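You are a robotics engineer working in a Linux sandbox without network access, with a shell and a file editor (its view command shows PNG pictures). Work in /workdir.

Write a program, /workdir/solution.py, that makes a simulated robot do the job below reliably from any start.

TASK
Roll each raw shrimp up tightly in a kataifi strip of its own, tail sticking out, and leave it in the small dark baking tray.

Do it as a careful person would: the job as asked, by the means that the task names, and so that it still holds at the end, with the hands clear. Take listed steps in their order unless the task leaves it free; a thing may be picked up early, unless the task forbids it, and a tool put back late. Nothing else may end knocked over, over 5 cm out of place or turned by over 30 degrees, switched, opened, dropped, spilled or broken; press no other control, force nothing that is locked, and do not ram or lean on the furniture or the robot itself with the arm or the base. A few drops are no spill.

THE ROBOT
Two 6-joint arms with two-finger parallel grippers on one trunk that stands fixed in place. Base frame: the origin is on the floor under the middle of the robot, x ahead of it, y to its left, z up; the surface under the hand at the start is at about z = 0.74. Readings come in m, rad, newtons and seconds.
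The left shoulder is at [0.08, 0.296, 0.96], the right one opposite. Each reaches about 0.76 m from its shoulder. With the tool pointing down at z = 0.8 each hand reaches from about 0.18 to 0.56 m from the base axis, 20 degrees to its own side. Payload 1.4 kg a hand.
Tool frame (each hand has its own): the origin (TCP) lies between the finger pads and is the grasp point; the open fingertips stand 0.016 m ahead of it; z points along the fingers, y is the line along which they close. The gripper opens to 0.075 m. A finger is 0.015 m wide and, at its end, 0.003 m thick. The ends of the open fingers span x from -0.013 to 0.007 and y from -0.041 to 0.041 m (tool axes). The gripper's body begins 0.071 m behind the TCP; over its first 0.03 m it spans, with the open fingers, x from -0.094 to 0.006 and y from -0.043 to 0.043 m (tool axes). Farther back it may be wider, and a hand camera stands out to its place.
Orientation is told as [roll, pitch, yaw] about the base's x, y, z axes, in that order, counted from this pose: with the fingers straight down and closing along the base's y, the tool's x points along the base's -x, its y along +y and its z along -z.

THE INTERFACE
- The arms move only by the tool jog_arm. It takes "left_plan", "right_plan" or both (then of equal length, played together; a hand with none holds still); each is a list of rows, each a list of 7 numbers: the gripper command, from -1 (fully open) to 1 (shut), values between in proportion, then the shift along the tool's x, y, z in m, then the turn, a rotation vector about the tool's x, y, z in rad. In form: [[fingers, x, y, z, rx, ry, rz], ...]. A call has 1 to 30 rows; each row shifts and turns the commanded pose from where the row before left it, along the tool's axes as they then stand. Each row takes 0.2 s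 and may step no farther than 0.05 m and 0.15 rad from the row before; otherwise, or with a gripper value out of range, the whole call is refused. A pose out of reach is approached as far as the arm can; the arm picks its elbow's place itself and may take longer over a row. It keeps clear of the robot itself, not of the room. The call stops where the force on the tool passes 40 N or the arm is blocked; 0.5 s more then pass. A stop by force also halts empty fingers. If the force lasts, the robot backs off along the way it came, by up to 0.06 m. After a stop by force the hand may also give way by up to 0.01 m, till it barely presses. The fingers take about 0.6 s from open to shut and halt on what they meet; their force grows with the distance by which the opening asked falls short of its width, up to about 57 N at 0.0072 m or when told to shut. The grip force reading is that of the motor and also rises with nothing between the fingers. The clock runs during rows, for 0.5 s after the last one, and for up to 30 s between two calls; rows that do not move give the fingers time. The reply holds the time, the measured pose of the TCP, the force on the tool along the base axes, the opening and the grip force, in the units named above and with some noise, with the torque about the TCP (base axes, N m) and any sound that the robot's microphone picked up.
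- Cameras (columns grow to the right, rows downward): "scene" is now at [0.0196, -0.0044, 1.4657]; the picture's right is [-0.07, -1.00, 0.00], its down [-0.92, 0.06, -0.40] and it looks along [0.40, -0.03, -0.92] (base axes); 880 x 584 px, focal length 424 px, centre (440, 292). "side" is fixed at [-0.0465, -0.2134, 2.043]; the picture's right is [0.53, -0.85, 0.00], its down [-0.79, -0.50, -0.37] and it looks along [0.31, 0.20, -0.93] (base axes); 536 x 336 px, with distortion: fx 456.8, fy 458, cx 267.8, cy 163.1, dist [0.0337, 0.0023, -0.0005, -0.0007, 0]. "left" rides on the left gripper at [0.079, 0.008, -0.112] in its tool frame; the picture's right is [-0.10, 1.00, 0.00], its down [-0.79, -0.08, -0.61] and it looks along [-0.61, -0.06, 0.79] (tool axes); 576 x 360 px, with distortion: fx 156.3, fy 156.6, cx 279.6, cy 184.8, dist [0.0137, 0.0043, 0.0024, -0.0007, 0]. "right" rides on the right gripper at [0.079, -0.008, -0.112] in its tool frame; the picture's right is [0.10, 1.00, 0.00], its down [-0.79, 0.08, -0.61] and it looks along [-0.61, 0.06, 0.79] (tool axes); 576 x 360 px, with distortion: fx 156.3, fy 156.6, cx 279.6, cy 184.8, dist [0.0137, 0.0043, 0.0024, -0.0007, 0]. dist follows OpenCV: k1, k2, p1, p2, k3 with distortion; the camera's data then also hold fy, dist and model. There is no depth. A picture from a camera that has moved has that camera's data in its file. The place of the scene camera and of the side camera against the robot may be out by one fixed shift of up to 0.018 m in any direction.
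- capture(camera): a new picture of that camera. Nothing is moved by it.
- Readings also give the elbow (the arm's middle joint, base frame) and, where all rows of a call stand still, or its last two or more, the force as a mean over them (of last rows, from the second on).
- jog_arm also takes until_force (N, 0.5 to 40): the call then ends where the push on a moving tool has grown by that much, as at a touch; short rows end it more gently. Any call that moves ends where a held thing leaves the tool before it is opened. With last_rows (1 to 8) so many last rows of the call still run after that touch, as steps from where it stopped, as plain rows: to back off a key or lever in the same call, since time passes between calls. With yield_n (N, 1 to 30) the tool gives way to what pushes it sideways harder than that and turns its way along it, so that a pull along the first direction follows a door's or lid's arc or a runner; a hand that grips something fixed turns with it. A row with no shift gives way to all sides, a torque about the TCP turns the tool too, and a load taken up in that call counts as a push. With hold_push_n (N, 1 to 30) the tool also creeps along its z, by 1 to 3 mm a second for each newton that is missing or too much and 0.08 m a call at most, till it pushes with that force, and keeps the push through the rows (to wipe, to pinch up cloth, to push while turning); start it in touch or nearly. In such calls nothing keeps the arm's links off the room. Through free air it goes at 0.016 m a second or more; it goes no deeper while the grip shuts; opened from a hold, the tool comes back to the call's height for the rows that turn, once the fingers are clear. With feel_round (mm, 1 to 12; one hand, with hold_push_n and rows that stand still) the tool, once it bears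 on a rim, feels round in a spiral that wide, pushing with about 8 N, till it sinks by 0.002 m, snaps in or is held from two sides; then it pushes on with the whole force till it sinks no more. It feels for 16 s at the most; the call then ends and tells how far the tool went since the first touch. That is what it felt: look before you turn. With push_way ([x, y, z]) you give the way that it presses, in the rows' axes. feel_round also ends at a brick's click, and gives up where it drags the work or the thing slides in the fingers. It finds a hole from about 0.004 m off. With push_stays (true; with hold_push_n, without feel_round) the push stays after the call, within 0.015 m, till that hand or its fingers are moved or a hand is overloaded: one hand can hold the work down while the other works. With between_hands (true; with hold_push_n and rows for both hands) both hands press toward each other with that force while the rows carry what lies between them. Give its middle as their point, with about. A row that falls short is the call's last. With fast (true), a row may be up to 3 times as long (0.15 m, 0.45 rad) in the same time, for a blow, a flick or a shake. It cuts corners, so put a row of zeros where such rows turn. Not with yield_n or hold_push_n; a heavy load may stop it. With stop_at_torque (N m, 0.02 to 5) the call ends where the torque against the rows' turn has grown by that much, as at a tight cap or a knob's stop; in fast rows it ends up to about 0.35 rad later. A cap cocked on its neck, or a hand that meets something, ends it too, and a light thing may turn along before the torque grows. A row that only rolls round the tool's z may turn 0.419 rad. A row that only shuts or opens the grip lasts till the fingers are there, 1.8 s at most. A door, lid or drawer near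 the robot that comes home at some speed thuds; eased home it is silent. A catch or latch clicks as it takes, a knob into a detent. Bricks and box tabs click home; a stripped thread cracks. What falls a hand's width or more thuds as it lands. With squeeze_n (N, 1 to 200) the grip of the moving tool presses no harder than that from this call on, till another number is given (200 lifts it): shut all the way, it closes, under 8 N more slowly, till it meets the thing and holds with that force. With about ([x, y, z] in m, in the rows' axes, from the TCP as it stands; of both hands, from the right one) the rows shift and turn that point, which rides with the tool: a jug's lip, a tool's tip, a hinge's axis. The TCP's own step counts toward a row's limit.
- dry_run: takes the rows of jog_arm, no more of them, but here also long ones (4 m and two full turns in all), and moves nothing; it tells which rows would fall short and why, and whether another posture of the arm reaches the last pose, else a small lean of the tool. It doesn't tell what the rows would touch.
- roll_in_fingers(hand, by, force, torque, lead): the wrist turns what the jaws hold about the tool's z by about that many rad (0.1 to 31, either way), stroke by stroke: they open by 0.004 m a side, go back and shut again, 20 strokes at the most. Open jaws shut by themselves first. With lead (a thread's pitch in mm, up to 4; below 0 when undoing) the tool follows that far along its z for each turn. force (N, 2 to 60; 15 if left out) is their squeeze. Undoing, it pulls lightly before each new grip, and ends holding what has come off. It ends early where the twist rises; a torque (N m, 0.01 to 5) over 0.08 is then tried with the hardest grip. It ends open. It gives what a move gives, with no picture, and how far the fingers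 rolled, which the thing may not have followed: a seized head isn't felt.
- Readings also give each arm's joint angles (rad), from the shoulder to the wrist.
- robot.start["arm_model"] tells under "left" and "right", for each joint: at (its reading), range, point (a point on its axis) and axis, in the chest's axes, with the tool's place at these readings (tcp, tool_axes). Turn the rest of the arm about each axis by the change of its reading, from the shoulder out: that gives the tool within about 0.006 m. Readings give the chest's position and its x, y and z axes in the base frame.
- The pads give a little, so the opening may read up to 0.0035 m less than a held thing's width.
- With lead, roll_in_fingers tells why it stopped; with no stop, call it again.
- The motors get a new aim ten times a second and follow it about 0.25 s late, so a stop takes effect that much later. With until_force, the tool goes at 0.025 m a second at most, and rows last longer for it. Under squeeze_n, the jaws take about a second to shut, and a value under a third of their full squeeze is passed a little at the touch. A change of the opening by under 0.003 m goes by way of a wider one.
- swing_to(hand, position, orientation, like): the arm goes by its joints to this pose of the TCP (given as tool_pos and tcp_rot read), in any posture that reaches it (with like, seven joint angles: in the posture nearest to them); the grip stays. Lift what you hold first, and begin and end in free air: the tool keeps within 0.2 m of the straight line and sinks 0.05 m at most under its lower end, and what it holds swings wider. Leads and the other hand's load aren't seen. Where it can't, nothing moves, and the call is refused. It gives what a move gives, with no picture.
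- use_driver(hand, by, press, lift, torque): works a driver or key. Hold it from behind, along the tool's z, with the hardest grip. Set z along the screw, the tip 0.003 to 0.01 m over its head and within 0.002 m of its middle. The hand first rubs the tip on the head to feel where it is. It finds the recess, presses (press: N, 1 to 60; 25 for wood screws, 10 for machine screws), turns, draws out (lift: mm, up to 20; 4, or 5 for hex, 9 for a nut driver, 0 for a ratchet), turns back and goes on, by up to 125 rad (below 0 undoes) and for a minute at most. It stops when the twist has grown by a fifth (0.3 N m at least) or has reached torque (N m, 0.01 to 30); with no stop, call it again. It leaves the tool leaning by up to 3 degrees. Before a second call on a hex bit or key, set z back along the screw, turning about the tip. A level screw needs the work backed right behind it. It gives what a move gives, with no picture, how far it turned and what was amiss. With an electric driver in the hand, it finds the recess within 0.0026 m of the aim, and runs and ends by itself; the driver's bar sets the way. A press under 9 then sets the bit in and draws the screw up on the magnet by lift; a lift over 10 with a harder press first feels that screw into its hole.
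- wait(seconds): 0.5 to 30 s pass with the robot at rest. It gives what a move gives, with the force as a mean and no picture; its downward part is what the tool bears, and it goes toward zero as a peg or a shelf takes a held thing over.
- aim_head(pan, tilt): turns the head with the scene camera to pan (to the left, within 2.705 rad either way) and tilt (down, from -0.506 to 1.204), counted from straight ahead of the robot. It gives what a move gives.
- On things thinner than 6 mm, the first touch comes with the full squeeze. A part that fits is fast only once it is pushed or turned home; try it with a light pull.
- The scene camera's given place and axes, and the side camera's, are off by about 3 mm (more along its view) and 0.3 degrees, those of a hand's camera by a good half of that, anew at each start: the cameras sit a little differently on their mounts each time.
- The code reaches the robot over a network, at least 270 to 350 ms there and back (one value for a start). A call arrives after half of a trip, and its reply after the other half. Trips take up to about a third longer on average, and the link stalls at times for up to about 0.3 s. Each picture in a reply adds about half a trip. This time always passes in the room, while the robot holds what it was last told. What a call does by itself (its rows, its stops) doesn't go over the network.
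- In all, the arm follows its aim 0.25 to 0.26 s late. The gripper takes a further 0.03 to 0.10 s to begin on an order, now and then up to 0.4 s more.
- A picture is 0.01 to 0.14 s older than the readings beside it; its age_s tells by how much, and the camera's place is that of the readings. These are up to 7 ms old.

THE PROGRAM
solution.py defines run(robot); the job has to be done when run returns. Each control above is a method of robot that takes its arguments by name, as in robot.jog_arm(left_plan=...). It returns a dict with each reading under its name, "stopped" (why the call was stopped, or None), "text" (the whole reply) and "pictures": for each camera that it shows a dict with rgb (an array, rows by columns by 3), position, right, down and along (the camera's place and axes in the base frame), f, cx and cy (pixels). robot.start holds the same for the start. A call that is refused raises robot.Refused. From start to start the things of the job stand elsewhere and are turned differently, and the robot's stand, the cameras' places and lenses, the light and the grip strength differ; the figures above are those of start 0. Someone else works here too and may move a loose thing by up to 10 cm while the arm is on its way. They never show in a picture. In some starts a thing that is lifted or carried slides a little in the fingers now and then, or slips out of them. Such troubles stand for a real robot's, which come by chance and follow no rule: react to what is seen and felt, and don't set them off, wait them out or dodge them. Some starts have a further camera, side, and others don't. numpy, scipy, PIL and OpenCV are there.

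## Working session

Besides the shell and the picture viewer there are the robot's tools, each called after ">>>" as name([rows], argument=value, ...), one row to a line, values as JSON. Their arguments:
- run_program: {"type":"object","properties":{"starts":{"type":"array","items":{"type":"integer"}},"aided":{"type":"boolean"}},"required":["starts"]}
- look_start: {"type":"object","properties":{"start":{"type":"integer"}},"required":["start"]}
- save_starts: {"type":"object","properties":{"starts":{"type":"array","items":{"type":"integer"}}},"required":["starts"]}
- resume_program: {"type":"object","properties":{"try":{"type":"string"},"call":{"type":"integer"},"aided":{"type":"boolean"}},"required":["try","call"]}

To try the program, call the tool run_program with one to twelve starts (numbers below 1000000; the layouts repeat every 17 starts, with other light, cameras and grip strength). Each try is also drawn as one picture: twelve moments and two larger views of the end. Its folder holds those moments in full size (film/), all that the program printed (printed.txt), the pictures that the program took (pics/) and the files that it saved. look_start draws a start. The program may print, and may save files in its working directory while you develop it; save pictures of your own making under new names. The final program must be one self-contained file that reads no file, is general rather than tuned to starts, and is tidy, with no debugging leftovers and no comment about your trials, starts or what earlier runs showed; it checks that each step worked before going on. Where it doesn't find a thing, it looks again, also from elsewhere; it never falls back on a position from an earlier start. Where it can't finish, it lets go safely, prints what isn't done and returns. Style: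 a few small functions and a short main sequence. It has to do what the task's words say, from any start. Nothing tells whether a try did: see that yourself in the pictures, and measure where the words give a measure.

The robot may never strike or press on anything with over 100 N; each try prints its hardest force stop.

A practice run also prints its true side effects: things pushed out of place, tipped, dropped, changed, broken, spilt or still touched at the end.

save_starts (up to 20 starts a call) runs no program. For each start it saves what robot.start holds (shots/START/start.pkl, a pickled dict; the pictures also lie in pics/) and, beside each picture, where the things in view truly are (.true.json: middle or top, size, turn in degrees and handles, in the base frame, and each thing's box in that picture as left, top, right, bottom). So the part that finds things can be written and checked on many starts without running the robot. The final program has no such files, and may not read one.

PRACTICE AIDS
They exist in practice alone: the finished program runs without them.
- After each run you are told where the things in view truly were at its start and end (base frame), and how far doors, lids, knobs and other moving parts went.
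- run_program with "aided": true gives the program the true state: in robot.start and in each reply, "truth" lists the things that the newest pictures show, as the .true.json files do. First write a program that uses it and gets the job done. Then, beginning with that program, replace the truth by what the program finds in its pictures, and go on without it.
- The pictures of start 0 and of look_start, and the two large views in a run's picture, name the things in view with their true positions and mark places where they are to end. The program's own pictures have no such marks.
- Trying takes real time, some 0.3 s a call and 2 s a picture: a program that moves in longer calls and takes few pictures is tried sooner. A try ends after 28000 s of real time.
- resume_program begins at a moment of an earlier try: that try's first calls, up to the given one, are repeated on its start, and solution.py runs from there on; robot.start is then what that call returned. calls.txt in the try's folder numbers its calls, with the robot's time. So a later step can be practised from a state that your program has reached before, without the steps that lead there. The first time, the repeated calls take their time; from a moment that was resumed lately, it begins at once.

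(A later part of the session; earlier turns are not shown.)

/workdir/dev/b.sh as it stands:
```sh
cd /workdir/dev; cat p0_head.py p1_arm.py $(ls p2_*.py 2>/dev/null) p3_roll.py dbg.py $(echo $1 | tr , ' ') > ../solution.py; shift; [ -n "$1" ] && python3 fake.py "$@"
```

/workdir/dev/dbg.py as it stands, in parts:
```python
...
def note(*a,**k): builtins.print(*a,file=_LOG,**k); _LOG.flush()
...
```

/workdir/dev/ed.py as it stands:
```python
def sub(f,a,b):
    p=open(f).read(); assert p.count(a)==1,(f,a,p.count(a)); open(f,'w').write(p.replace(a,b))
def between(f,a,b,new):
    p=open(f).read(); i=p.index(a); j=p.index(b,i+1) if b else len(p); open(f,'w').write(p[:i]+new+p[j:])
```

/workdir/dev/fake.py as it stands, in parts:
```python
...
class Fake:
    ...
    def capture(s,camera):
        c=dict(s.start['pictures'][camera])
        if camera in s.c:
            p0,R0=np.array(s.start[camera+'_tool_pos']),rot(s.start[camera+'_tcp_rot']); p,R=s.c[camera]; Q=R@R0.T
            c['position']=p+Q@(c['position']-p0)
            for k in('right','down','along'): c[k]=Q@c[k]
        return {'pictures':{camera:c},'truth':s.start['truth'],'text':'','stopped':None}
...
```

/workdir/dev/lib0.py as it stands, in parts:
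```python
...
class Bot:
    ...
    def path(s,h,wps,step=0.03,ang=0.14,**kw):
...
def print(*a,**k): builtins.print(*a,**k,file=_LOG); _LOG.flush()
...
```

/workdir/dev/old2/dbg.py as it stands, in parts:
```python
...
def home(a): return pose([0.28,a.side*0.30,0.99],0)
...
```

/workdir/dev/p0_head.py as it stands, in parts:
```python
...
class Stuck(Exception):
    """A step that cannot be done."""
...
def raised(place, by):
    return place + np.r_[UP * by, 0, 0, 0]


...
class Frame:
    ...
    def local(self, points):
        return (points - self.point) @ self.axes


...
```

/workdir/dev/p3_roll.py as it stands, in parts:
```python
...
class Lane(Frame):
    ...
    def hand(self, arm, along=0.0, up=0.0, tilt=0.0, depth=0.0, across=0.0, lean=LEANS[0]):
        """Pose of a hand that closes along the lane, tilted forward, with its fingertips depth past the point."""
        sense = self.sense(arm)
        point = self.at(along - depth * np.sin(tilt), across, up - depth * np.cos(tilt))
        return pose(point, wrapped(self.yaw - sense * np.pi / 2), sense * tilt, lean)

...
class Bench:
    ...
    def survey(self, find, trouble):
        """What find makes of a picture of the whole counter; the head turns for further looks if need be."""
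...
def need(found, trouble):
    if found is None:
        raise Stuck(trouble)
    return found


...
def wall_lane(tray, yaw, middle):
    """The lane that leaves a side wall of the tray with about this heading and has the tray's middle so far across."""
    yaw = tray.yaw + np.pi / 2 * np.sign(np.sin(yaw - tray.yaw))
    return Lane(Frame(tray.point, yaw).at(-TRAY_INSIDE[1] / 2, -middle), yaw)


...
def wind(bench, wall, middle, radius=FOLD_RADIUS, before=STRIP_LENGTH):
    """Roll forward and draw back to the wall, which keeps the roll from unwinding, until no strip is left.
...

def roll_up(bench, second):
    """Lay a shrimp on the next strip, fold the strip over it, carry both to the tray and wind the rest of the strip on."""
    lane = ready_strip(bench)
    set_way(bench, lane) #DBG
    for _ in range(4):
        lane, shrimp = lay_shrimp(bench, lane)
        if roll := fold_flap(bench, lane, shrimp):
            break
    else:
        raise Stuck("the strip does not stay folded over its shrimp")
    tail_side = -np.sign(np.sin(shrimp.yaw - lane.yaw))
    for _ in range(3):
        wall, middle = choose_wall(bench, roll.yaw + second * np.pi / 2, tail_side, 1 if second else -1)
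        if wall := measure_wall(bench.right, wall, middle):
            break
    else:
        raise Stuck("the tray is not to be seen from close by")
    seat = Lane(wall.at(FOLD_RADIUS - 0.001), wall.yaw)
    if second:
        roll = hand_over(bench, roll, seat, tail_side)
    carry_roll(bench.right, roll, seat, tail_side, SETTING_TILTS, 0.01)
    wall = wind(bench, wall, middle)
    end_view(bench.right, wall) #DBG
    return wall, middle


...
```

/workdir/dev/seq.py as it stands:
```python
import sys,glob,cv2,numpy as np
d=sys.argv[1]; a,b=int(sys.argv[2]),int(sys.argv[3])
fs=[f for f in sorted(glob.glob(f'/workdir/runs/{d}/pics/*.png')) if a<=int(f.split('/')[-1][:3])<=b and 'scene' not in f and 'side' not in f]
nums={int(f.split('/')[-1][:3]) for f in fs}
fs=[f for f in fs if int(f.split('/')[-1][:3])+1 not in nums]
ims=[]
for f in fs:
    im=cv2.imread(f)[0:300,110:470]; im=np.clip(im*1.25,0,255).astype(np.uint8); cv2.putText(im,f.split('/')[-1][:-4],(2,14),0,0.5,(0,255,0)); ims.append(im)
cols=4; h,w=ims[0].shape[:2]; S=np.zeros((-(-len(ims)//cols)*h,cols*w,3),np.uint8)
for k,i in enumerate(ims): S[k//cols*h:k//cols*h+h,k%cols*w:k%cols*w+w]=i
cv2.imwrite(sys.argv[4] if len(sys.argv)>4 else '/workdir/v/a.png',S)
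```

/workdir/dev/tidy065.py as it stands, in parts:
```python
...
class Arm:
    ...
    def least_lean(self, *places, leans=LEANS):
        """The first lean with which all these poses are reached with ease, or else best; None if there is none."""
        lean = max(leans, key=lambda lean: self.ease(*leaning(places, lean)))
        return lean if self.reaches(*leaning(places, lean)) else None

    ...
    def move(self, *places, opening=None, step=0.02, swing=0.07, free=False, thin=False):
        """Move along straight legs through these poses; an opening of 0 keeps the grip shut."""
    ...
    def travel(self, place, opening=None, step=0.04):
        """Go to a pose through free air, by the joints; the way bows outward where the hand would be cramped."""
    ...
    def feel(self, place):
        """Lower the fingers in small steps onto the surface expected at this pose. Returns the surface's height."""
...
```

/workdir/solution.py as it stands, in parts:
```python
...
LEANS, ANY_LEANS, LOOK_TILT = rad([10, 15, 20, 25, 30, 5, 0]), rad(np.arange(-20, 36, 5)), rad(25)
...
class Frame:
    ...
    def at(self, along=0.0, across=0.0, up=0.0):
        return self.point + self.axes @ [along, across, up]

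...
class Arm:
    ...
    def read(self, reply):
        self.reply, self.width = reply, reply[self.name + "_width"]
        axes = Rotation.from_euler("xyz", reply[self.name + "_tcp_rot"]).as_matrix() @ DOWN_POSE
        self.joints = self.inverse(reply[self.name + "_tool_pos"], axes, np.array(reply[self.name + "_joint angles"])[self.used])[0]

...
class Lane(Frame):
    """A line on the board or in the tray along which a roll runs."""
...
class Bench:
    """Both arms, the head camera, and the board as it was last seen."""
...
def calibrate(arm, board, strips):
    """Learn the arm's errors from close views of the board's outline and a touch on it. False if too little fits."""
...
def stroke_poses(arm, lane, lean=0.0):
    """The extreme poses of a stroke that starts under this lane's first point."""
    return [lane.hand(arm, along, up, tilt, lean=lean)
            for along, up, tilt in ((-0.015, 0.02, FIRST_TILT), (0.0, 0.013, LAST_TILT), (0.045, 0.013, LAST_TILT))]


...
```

View /workdir/runs/065_start273/film.png

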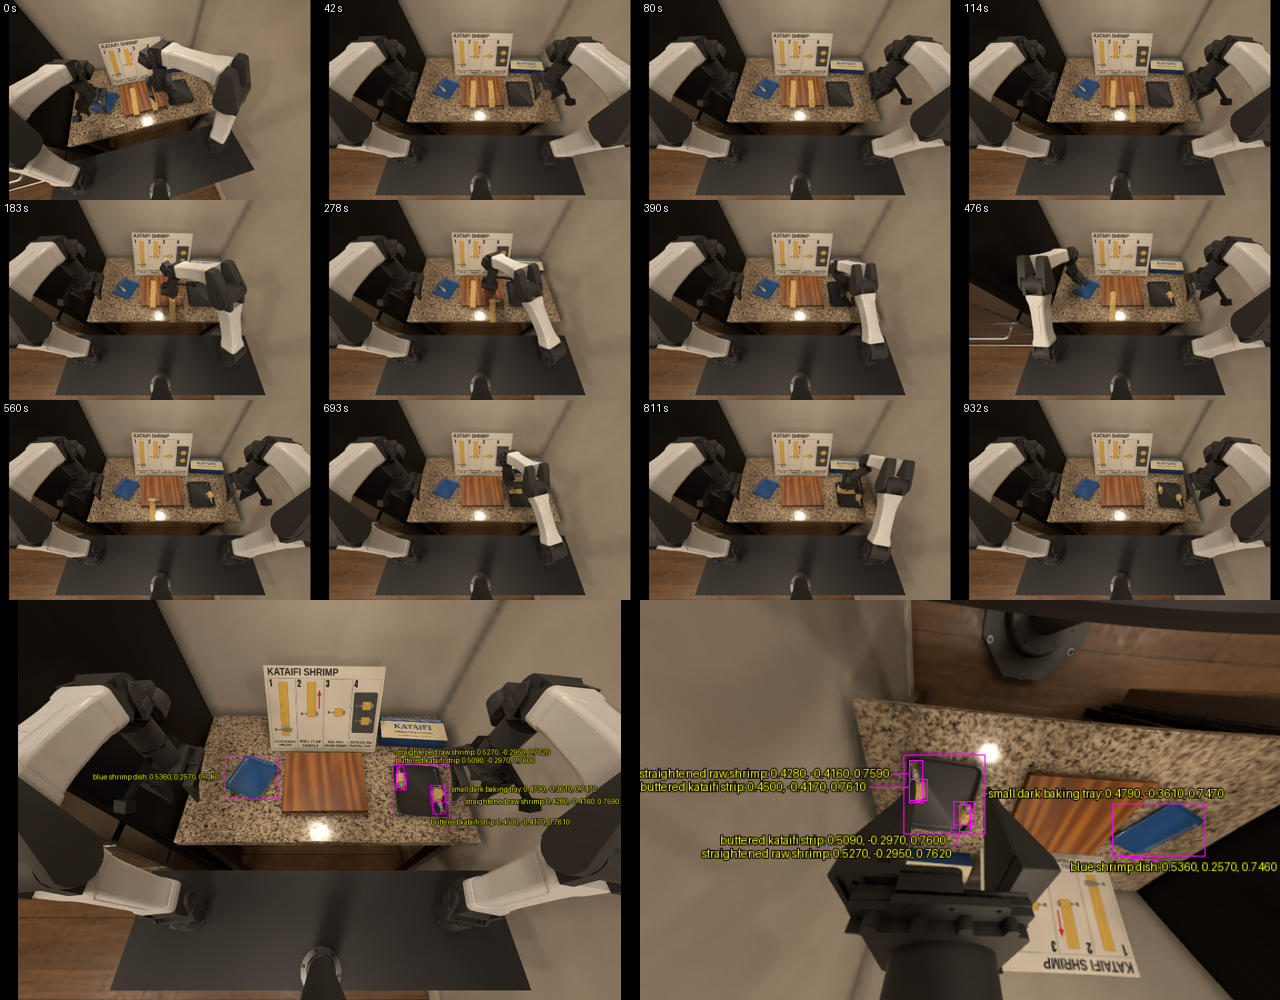

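```bash
cd /workdir; python3 dev/seq.py 065_start270 320 490 v/a.png; ls runs/065_start273/pics | grep png | sed -n '40,110p' | tr '\n' ' '
```

```text
137_right.png 154_right.png 155_right.png 159_scene.png 161_right.png 162_right.png 174_right.png 175_right.png 190_right.png 191_right.png 203_right.png 204_right.png 214_right.png 215_right.png 224_right.png 225_right.png 234_right.png 235_right.png 244_right.png 245_right.png 254_right.png 255_right.png 259_scene.png 261_left.png 262_left.png 272_scene.png 274_scene.png 276_left.png 277_left.png 297_left.png 298_left.png 300_left.png 301_left.png 314_left.png 315_left.png 317_left.png 318_left.png 319_left.png 320_left.png 336_left.png 337_left.png 341_scene.png 343_right.png 344_right.png 356_right.png 357_right.png 371_left.png 372_left.png 396_right.png 397_right.png 408_right.png 409_right.png 417_right.png 418_right.png 426_right.png 427_right.png 435_right.png 436_right.png 445_right.png 446_right.png 447_right.png 454_right.png 455_right.png 465_right.png 466_right.png 474_right.png 475_right.png 483_right.png 484_right.png 486_right.png 494_right.png 
```

View /workdir/v/a.png

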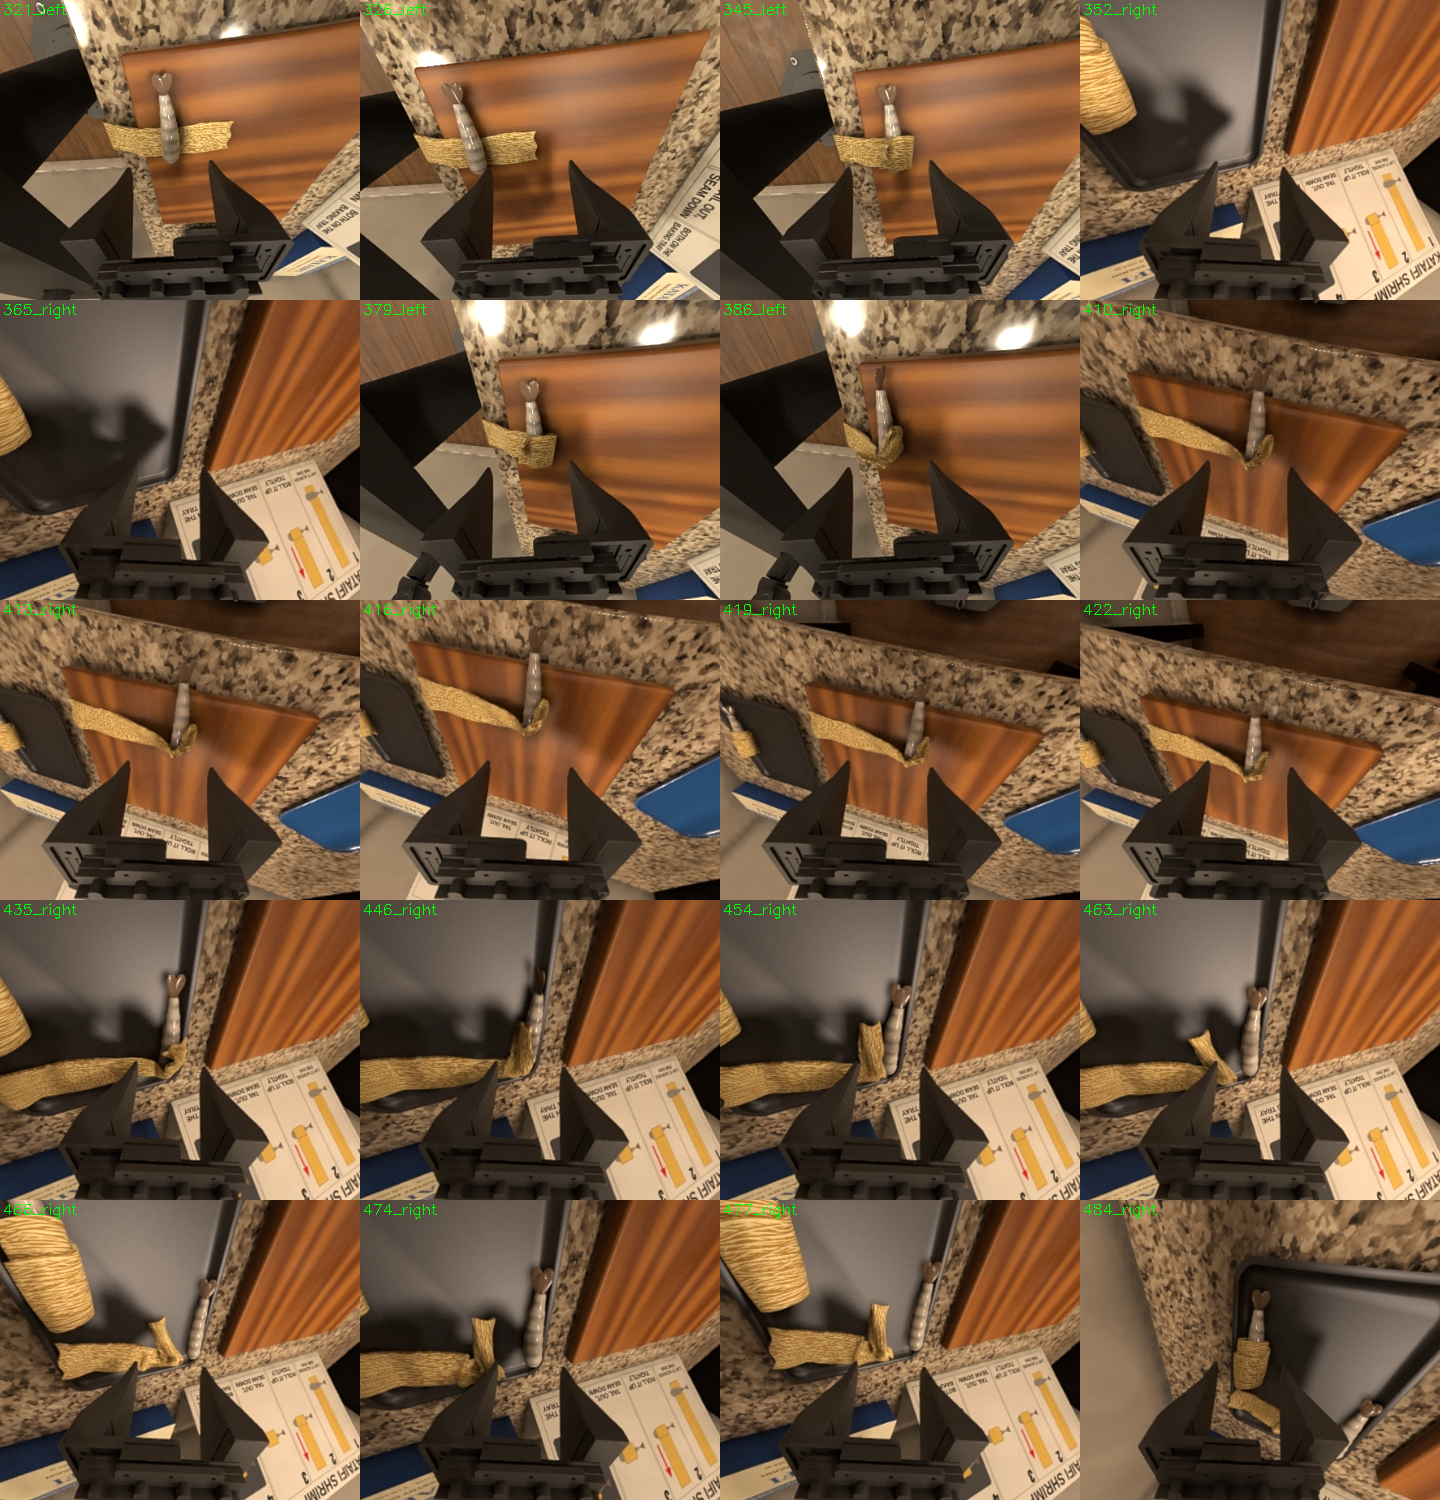

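```bash
cd /workdir; python3 - <<'P'
import cv2,glob,numpy as np
fs=sorted(glob.glob('runs/065_start273/pics/*_scene.png'))
ims=[]
for f in fs:
    im=cv2.imread(f)[100:400,380:740]; im=np.clip(im*1.4,0,255).astype(np.uint8); cv2.putText(im,f.split('/')[-1][:3],(2,14),0,0.6,(0,255,0),2); ims.append(im)
for n in (161,175,191,204):
    f=glob.glob('runs/065_start273/pics/%03d_right.png'%n)[0]
    im=cv2.imread(f)[0:300,110:470]; im=np.clip(im*1.4,0,255).astype(np.uint8); cv2.putText(im,'%d right'%n,(2,14),0,0.6,(0,255,0),2); ims.append(im)
ims=ims[-12:]
while len(ims)%4: ims.append(np.zeros_like(ims[0]))
cv2.imwrite('v/a.png',np.vstack([np.hstack(ims[i:i+4]) for i in range(0,len(ims),4)]))
# tail beyond the strip's nearest corner, from the reported true places (x along the shrimp)
R={271:[(0.352,-6,[.359,.396,.4,.37]),(0.318,-161,[.31,.276,.284,.316])],
272:[(0.359,0,[.371,.411,.398,.367]),(0.291,9,[.346,.309,.296,.335])],
273:[(0.527,177,[.481,.52,.529,.496]),(0.428,7,[.476,.487,.427,.461])],
274:[(0.548,-176,[.487,.527,.539,.504]),(0.459,-170,[.459,.424,.423,.461])],
275:[(0.411,-179,[.371,.41,.41,.375]),(0.348,-176,[.347,.31,.311,.349])],
276:[(0.409,3,[.416,.456,.445,.411]),(0.334,5,[.382,.345,.338,.374])],
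277:[(0.452,-3,[.458,.498,.499,.47]),(0.404,1,[.453,.416,.401,.44])],
278:[(0.468,178,[.434,.474,.476,.443]),(0.409,-177,[.406,.369,.367,.406])],
279:[(0.513,-4,[.528,.568,.546,.511]),(0.458,178,[.456,.421,.421,.461])]}
for k,v in R.items():
    print(k,[round(1000*(0.0475*abs(np.cos(np.radians(a)))-max(-np.sign(np.cos(np.radians(a)))*(np.array(c)-x)))) for x,a,c in v])
P
cmp solution.py runs/065_start279/solution.py && echo same; grep -n "open(\|\.load\|imwrite\|DBG" solution.py; grep -n "#" solution.py | grep -v "# -----" | cut -c1-200
```

```text
271 [54, 47]
272 [56, 52]
273 [45, 46]
274 [56, 45]
275 [48, 46]
276 [49, 51]
277 [53, 44]
278 [39, 50]
279 [45, 44]
same
13:TIP = np.array([-0.003, 0.0, 0.016])       # middle of the fingertips in the tool frame
14:HAND_CORNERS = np.array([[0.082, 0, -0.112], [-0.094, 0, -0.08], [0, 0.04, -0.08], [0, -0.04, -0.08]])   # camera and body
15:PLATE_EDGE = np.array([0.19, 0.872])       # they keep ahead of this x or above this z
16:SHOULDER_ROOM = 0.10                       # and this far from the arm's first joint
17:NEAREST_LANE = 0.314                       # least x at which a hand can work in the tray
19:WRIST_LAG = np.array([0, 0, 0, 0.45, 0.45, 0.45])          # in rows, behind the big joints
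21:OUTWARD = rad([0, 10, -18, 8, 0, 0])       # change of the joints that takes the hand away from the trunk
23:ERROR_SPREAD = np.repeat([0.01, 0.06, 0.012, 0.001, 0.003], 3)   # big joints, wrist, base, camera place, camera turn
29:GRIP_TO_HEAD, GRIP_TO_TAIL = 0.0265, 0.0685                # from the thickest part, which the strip goes round
30:SHRIMP_TINT = np.array([-0.07, -0.105])    # log red/green and log green/blue, against the counter's
31:SHADED_TINT = np.array([-0.055, -0.08])    # of a shrimp in the shade of a hand
32:STRIP_TINT = np.array([0.02, 0.235, 0.45])  # the same, and log brightness
35:FLAP = 0.075                               # length of strip before the shrimp
36:FOLD_RADIUS = 0.0135                       # of a shrimp in its first layer
37:ROLL_RADIUS, LEAST_RADIUS = 0.0165, 0.014  # of a finished roll
38:SLEEVE_BULGE = 0.011                       # of the side of a roll that a hand's camera sees, over its axis
40:OTHER_VIEWS = ((0, 0, 0.02), (0.02, 0.015, 0.03), (-0.015, -0.02, 0.03), (-0.03, 0, 0))   # shifts of a hand that looks again
41:GRIP_HEIGHT = 0.006                        # of the fingertips over what a gripped shrimp lies on
42:CARRY_DEPTH = 0.008                        # of the fingertips past the middle of a carried roll
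43:TAILWARD = 0.005                           # it is held this far off its sleeve's middle, nearer to its balance
45:PINCH_TILT, FOLD_TILT = rad(-6), rad(40)   # of a hand that takes the strip's end off the board, and over the shrimp
46:FIRST_TILT, LAST_TILT = rad(-18), rad(42)  # between which the hand turns a roll that it holds
47:SCOOP_TILTS = rad([-30, -24, -18, -14])    # of a hand that takes an end which overhangs the board, best first
48:CARRY_TILTS = ((-15, -10, -5, 0), (-15, 0, 20, -30), (0, -20, 20, -35))   # degrees, best first: to take, lift and carry a roll
49:PASSING_TILTS, SETTING_TILTS = (-10, 5, 20), (42, 35, 28)                 # and to set it on the board, or at the tray's wall
50:EASY_END = 0.43                            # x at which a strip's far end is easily worked on
51:WALL_GAP = 0.003                           # left between a roll and the tray's wall
52:LANE_PLAY, MOST_STEER = 0.014, rad(10)     # by which a roll may stray and be turned from its lane as it is wound
53:PINCH, DOUBLE_PINCH = 0.0012, 0.0022       # openings that hold one layer of strip, or two, without cutting into it
54:BITE = 0.022                               # length of a flat end that is pushed up between the fingers
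56:BARE_WIDTH, WRAPPED_WIDTH = 0.0222, 0.02   # a grip on a bare shrimp is narrower than the one, on a roll wider than the other
57:GENTLE = 4                                 # squeeze on food, N
180:            continue                       # seen from outside, the board's flank blurs its edge
231:        self.error = np.zeros(15)          # true minus read, in the order of ERROR_SPREAD
232:        self.sightings = []                # joint angles, with the board's outline as seen from there
233:        self.sag = np.zeros(6)             # commanded minus reached joint angles
429:        for _ in range(4):                 # a picture is older than its readings, so it counts once the next one is alike
842:        for height in lowest + np.arange(0, 0.007, 0.002):     # a finger that has caught the dish's rim too is drawn up past it
916:        if arm.place[0] > place[0]:        # come back first, clear of what stands behind the board
1065:    if arm.width < WRAPPED_WIDTH:          # it has slipped out over its goal, where the next step looks for it
```

View /workdir/v/a.png

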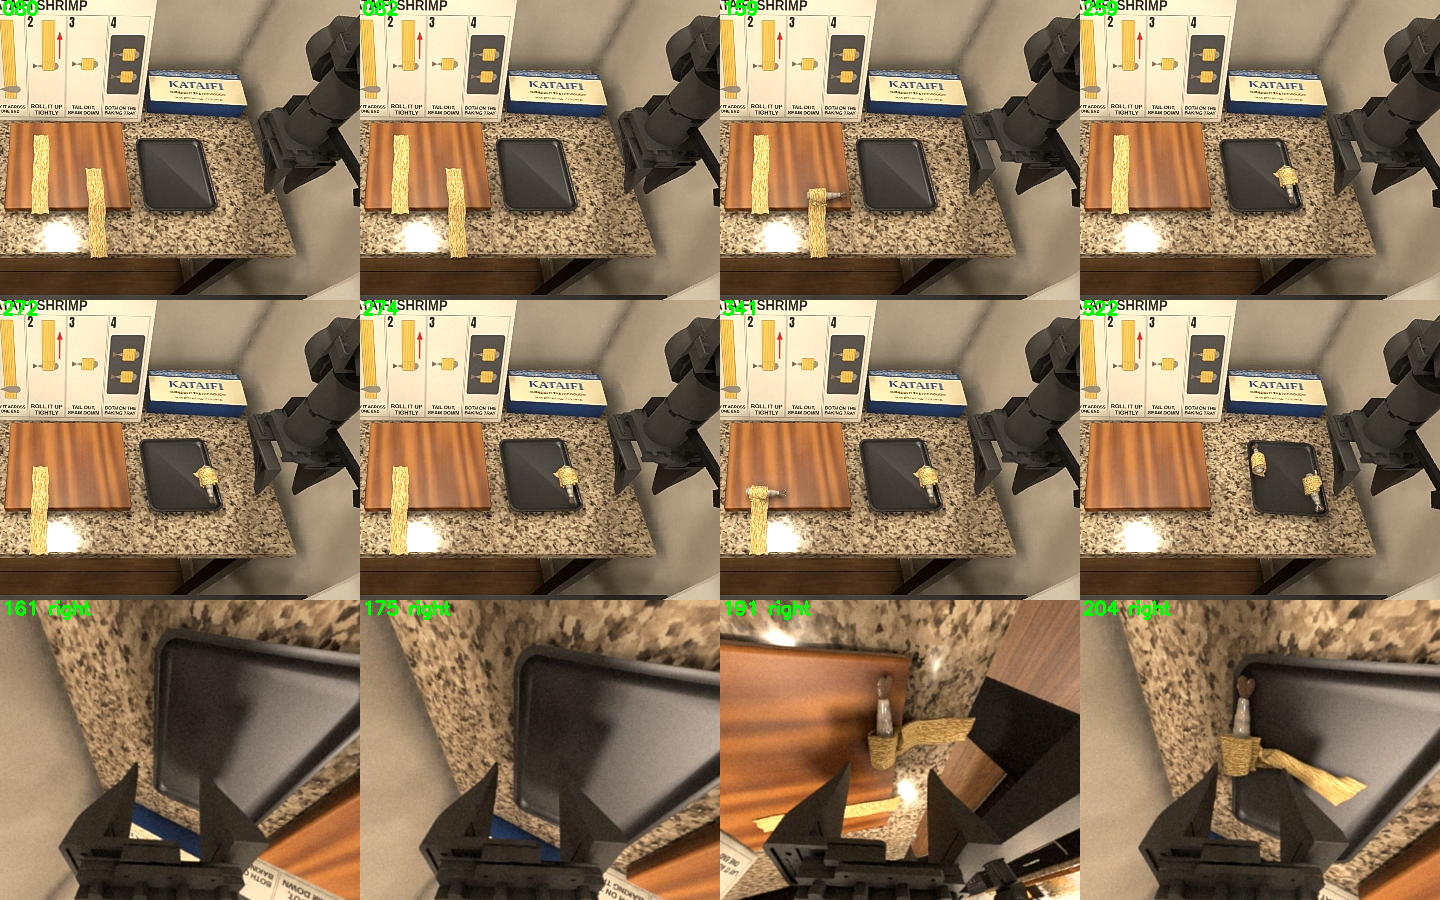

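```bash
cd /workdir; python3 dev/seq.py 065_start273 342 530 v/a.png; ls runs/065_start273/film
```

```text
00_0s.png
01_42s.png
02_80s.png
03_114s.png
04_183s.png
05_278s.png
06_390s.png
07_476s.png
08_560s.png
09_693s.png
10_811s.png
11_932s.png
```

View /workdir/v/a.png

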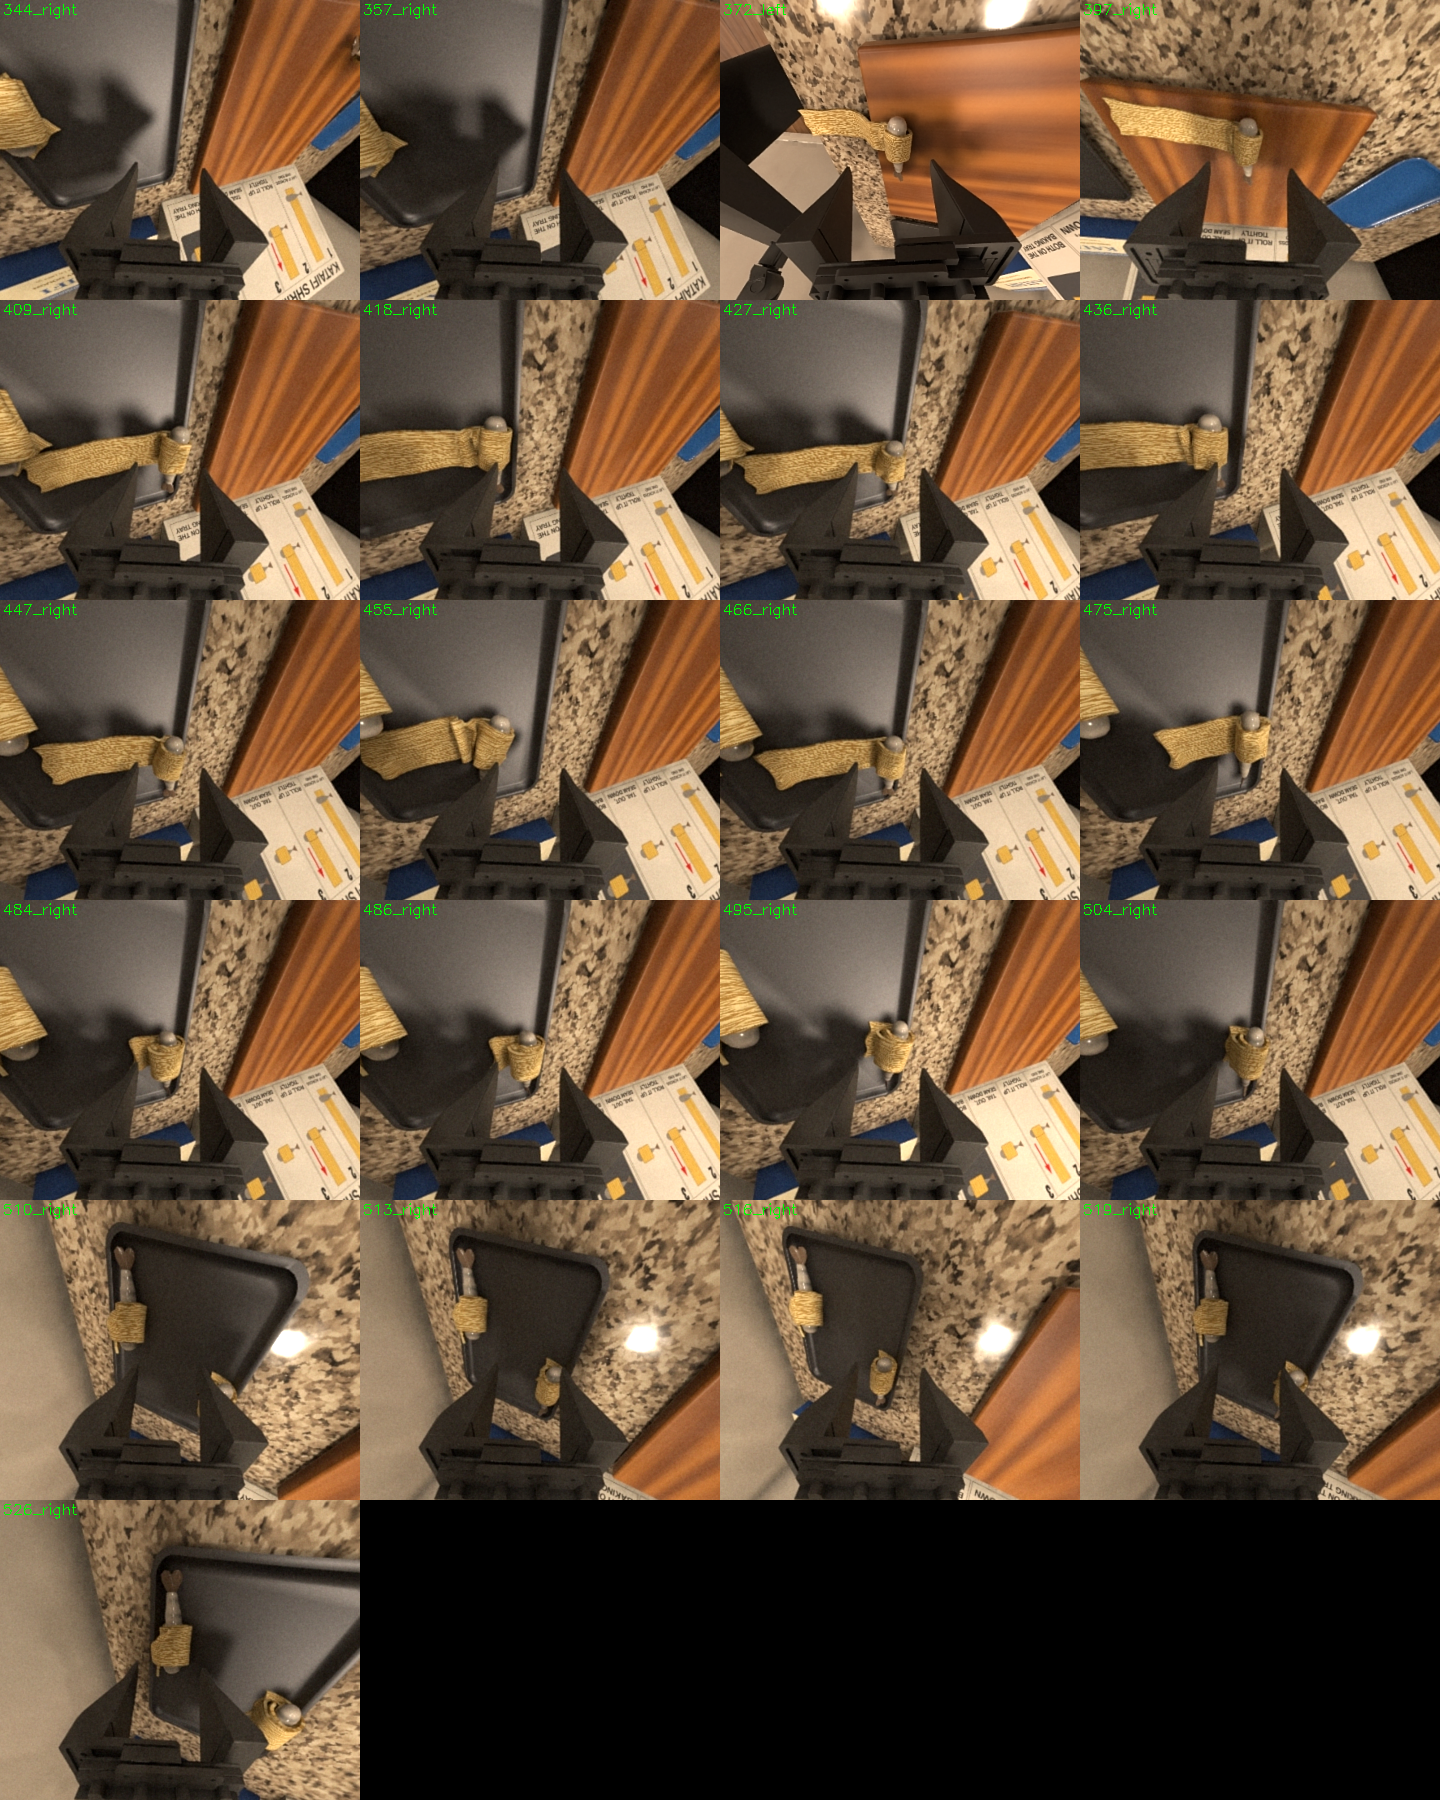

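```bash
cd /workdir/dev; cat x9.py | head -50; cat b.sh; sed -n 66,88p p3_roll.py; tail -22 ../runs/065_start273/calls.txt | tr '\n' ';'
python3 - <<'P'
import sys; sys.path.insert(0,'.')
from ed import sub
sub('p0_head.py','''WALL_GAP = 0.003 ''','''MOST_DRAG = 0.03                           # by which winding a roll may leave the tray shifted
WALL_GAP = 0.003 ''')
sub('p3_roll.py','''def roll_up(bench, second):''','''def put_tray_back(bench, home, wall, middle):
    """Slide the tray back, with the fingertips on its floor, if it has been dragged from home. Returns its wall's lane."""
    arm = bench.right
    for _ in range(4):
        shift = np.r_[(home.point - wall.point)[:2], 0, 0, 0, 0]
        if (far := np.linalg.norm(shift)) < MOST_DRAG:
            return wall
        spot, shift = wall.hand(arm, 0.1, across=middle), shift * min(1, 0.05 / far)
        spot[5] = need(arm.least_lean(spot, raised(spot, 0.06), spot + shift), "the tray is out of reach")
        arm.move(raised(arm.place, 0.03), free=True)
        arm.travel(raised(spot, 0.06), 0.004)
        arm.feel(spot)
        arm.move(arm.place + shift, step=0.005)
        arm.move(raised(arm.place, 0.06), free=True)
        wall = wall_lane(bench.survey(find_tray, "the tray is not to be seen"), wall.yaw, middle)
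        wall.point[2] = home.point[2]
        note('tray now', (1000 * home.local(wall.point)).round(), np.degrees(wall.yaw - home.yaw).round()) #DBG
    raise Stuck("the tray does not slide back to its place")


def roll_up(bench, second):''')
sub('p3_roll.py','''    wall = wind(bench, wall, middle)
    end_view''','''    wall = put_tray_back(bench, wall, wind(bench, wall, middle), middle)
    end_view''')
P
```

```text
def main(robot):
    robot.start=dict(robot.start); robot.start['pictures']={h:robot.capture(camera=h)['pictures'][h] for h in ('left','right')}
    b=Bench(robot); a=b.right; a.error[:6]=rad([-0.4,-0.2,-0.1,-0.7,0.4,-1.9]); a.error[6:9]=[0.0035,0.0103,-0.001]; a.restart(); a.opening=0.03
    home=a.place.copy(); print((home[:3]*1000).round(),np.degrees(home[3:]).round())
    def state(tag):
        robot.capture(camera='right'); z=max(max(c[2] for c in s['own_corners']) for s in things(robot,'strip')); print(tag,'top z',z,[s['own_corners'] for s in things(robot,'strip') if s['centre'][1]<-0.1][:1]); return z<0.785
    lane=Lane([0.38,home[1],BOARD_Z],home[3]-np.pi/2)
    for name,opening,path in (('toward',0.03,((-0.02,0),)),('away',0.03,((0.03,0),)),('across',0.03,((0,0.025),(0,-0.025)))):
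        spot=lane.hand(a,lean=0)
        a.move(raised(spot,0.04),opening=opening,free=True); z=a.feel(spot)-BOARD_Z
        a.move(*[lane.hand(a,x,z-0.002,across=y,lean=0) for x,y in path],step=0.005)
        a.move(raised(a.place,0.06),free=True)
        if state(name): break
cd /workdir/dev; cat p0_head.py p1_arm.py $(ls p2_*.py 2>/dev/null) p3_roll.py dbg.py $(echo $1 | tr , ' ') > ../solution.py; shift; [ -n "$1" ] && python3 fake.py "$@"

def need(found, trouble):
    if found is None:
        raise Stuck(trouble)
    return found


def calibrate(arm, board, strips):
    """Learn the arm's errors from close views of the board's outline and a touch on it. False if too little fits."""
    arm.error[:], arm.sightings, fitting = 0, [], 0
    for up, tilt, least in ((0.11, 0, 0), (0.05, 20, 15), (0.05, -35, 0), (0.04, 0, 0)):
        for lean in rad(np.arange(least, 40, 5)):
            point = board.at(0, arm.side * (0.135 - 0.076 * np.cos(lean) - 0.128 * np.sin(lean)))
            point[0] = max(board.point[0] - 0.115, np.clip(board.point[0], 0.30, 0.36)) - 0.1 * np.sin(rad(min(tilt, 0)))
            place = Lane(point, board.yaw).hand(arm, 0, up, rad(tilt), lean=lean)
            if arm.reaches(place):
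                arm.travel(place, 0.02)
                fitting += arm.learn_from(arm.look(), board)
                break
    arm.white = strip_white(arm.sightings[0][1], strips)
    spot = Lane(board.at(np.clip(0.37 - board.point[0], -0.09, 0.04)), board.yaw).hand(arm)
    spot[5] = need(arm.least_lean(spot), "the board is out of reach")
    arm.move(raised(spot, 0.04), free=True)
454 903.4 s jog_arm;455 905.3 s jog_arm;456 905.6 s capture;457 906.2 s capture;458 908.4 s jog_arm;459 908.8 s capture;460 909.4 s capture;461 911.6 s jog_arm;462 911.9 s capture;463 912.5 s capture;464 914.9 s jog_arm;465 915.3 s capture;466 915.8 s capture;467 919.0 s jog_arm;468 920.4 s aim_head;469 920.7 s capture;470 924.0 s jog_arm;471 925.7 s jog_arm;472 926.1 s capture;473 926.6 s capture;474 928.8 s jog_arm;475 931.7 s jog_arm;
```

```bash
cd /workdir/dev; cat > x10.py <<'P'
def strip_white(*a): return np.zeros(3)
def main(robot):
    robot.start=dict(robot.start); robot.start['pictures']={h:robot.capture(camera=h)['pictures'][h] for h in ('left','right')}
    b=Bench(robot); a=b.right; b.survey(find_tray,''); print(calibrate(a,b.board,None))
    wall=wall_lane(b.survey(find_tray,''),-np.pi/2,-0.02); home=Lane(wall.point+[0.011,0.076,0],wall.yaw)
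    lean=a.least_lean(*stroke_poses(a,Lane(wall.at(0.015),wall.yaw)),leans=np.sort(LEANS))
    a.travel(wall.hand(a,0.0165,0.06,LOOK_TILT,-0.035,lean=lean),0.06); a.move(wall.hand(a,0.0165,0.0165,LOOK_TILT,-0.035,lean=lean),free=True)
    put_tray_back(b,home,wall,-0.02)
P
sh b.sh x10.py; python3 -c "import ast;ast.parse(open('/workdir/solution.py').read())"; grep -n "^def run" -A12 dbg.py
```

```text
20:def run(robot):
21-    try: SPY[0]=Spy(robot); main(SPY[0])
22-    except Exception:
23-        import traceback; note(traceback.format_exc()); builtins.print('EXC')
24-def keep(robot,tag,view,near=None,got=None,**more):
25-    if robot.fake: return
26-    _N[0]+=1; d=dict(view.__dict__); d['rgb']=view.rgb.astype(np.uint8)
27-    pickle.dump(dict(view=d,truth=robot.truth,near=near and (near.point,near.yaw),got=got,t=robot.t,**more),open('d%03d_%s.pkl'%(_N[0],tag),'wb'))
28-def grip_point(t): return np.array(t['centre'])+0.021*heading(rad(t['yaw']))
29-def strip_ends(t): c=np.array(t['own_corners']); return np.array([c[:2].mean(0),c[2:].mean(0)])
30-WAY={1:1,-1:1}
31-def way_of(ln): return WAY[1]
32-def roll_now(robot,ln):
```

>>> resume_program(try="065_start273", call=475, aided=true)

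```text
start 273: the program ran to its end; ended at 1069 s after 79 calls; force stops 0; side effects: none; picture: runs/066_start273/film.png
truly, at the start (base frame, m): small dark baking tray top [0.49, -0.285, 0.744], turned -90.0 degrees; buttered kataifi strip middle [0.483, 0.05, 0.763], its own corners [[0.368, 0.068, 0.761], [0.368, 0.028, 0.761], [0.599, 0.034, 0.763], [0.598, 0.07, 0.763]], 100% lying open; buttered kataifi strip middle [0.484, -0.08, 0.763], its own corners [[0.368, -0.062, 0.761], [0.371, -0.099, 0.761], [0.598, -0.097, 0.763], [0.6, -0.058, 0.763]], 100% lying open; straightened raw shrimp middle [0.324, 0.179, 0.75], turned -88.0 degrees; straightened raw shrimp middle [0.537, 0.289, 0.755], turned -134.0 degrees; blue shrimp dish middle [0.536, 0.257, 0.746], turned -112.0 degrees; pastry board middle [0.515, -0.015, 0.751], turned -89.0 degrees; small dark baking tray middle [0.49, -0.285, 0.747], turned -90.0 degrees
truly, at the end (base frame, m): small dark baking tray top [0.49, -0.308, 0.744], turned -95.0 degrees; buttered kataifi strip middle [0.521, -0.245, 0.759], its own corners [[0.493, -0.261, 0.747], [0.531, -0.271, 0.747], [0.541, -0.243, 0.75], [0.508, -0.241, 0.75]], 23% lying open; buttered kataifi strip middle [0.46, -0.366, 0.761], its own corners [[0.486, -0.369, 0.745], [0.497, -0.379, 0.767], [0.436, -0.372, 0.748], [0.471, -0.358, 0.75]], 25% lying open; straightened raw shrimp middle [0.438, -0.364, 0.759], turned 7.0 degrees; straightened raw shrimp middle [0.538, -0.243, 0.761], turned 175.0 degrees; small dark baking tray middle [0.49, -0.308, 0.747], turned -95.0 degrees; blue shrimp dish middle [0.536, 0.257, 0.746], turned -112.0 degrees
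True
```

```bash
cd /workdir/dev; cp tidy065.py ../solution.py; cat ../runs/066_start273/printed.txt; cat ../runs/066_start273/log.txt 2>/dev/null | tail; ls ../runs/066_start273; cmp ../solution.py ../runs/065_start279/solution.py && echo same
```

```text
True
cal right 686 [-0.3 -0.1  0.  -0.8  2.6 -1. ] [ 4.3 -4.1 -0.6] high 1.1 [0. 0. 0.]
tray now [72. -4.  0.] 0.0
tray now [48. -2.  0.] 0.0
tray now [23.  5.  0.] -2.0
calls.log
calls.txt
d001_scene.pkl
d002_scene.pkl
d003_scene.pkl
d004_scene.pkl
d005_scene.pkl
film
film.png
log.txt
pics
printed.txt
solution.py
same
```

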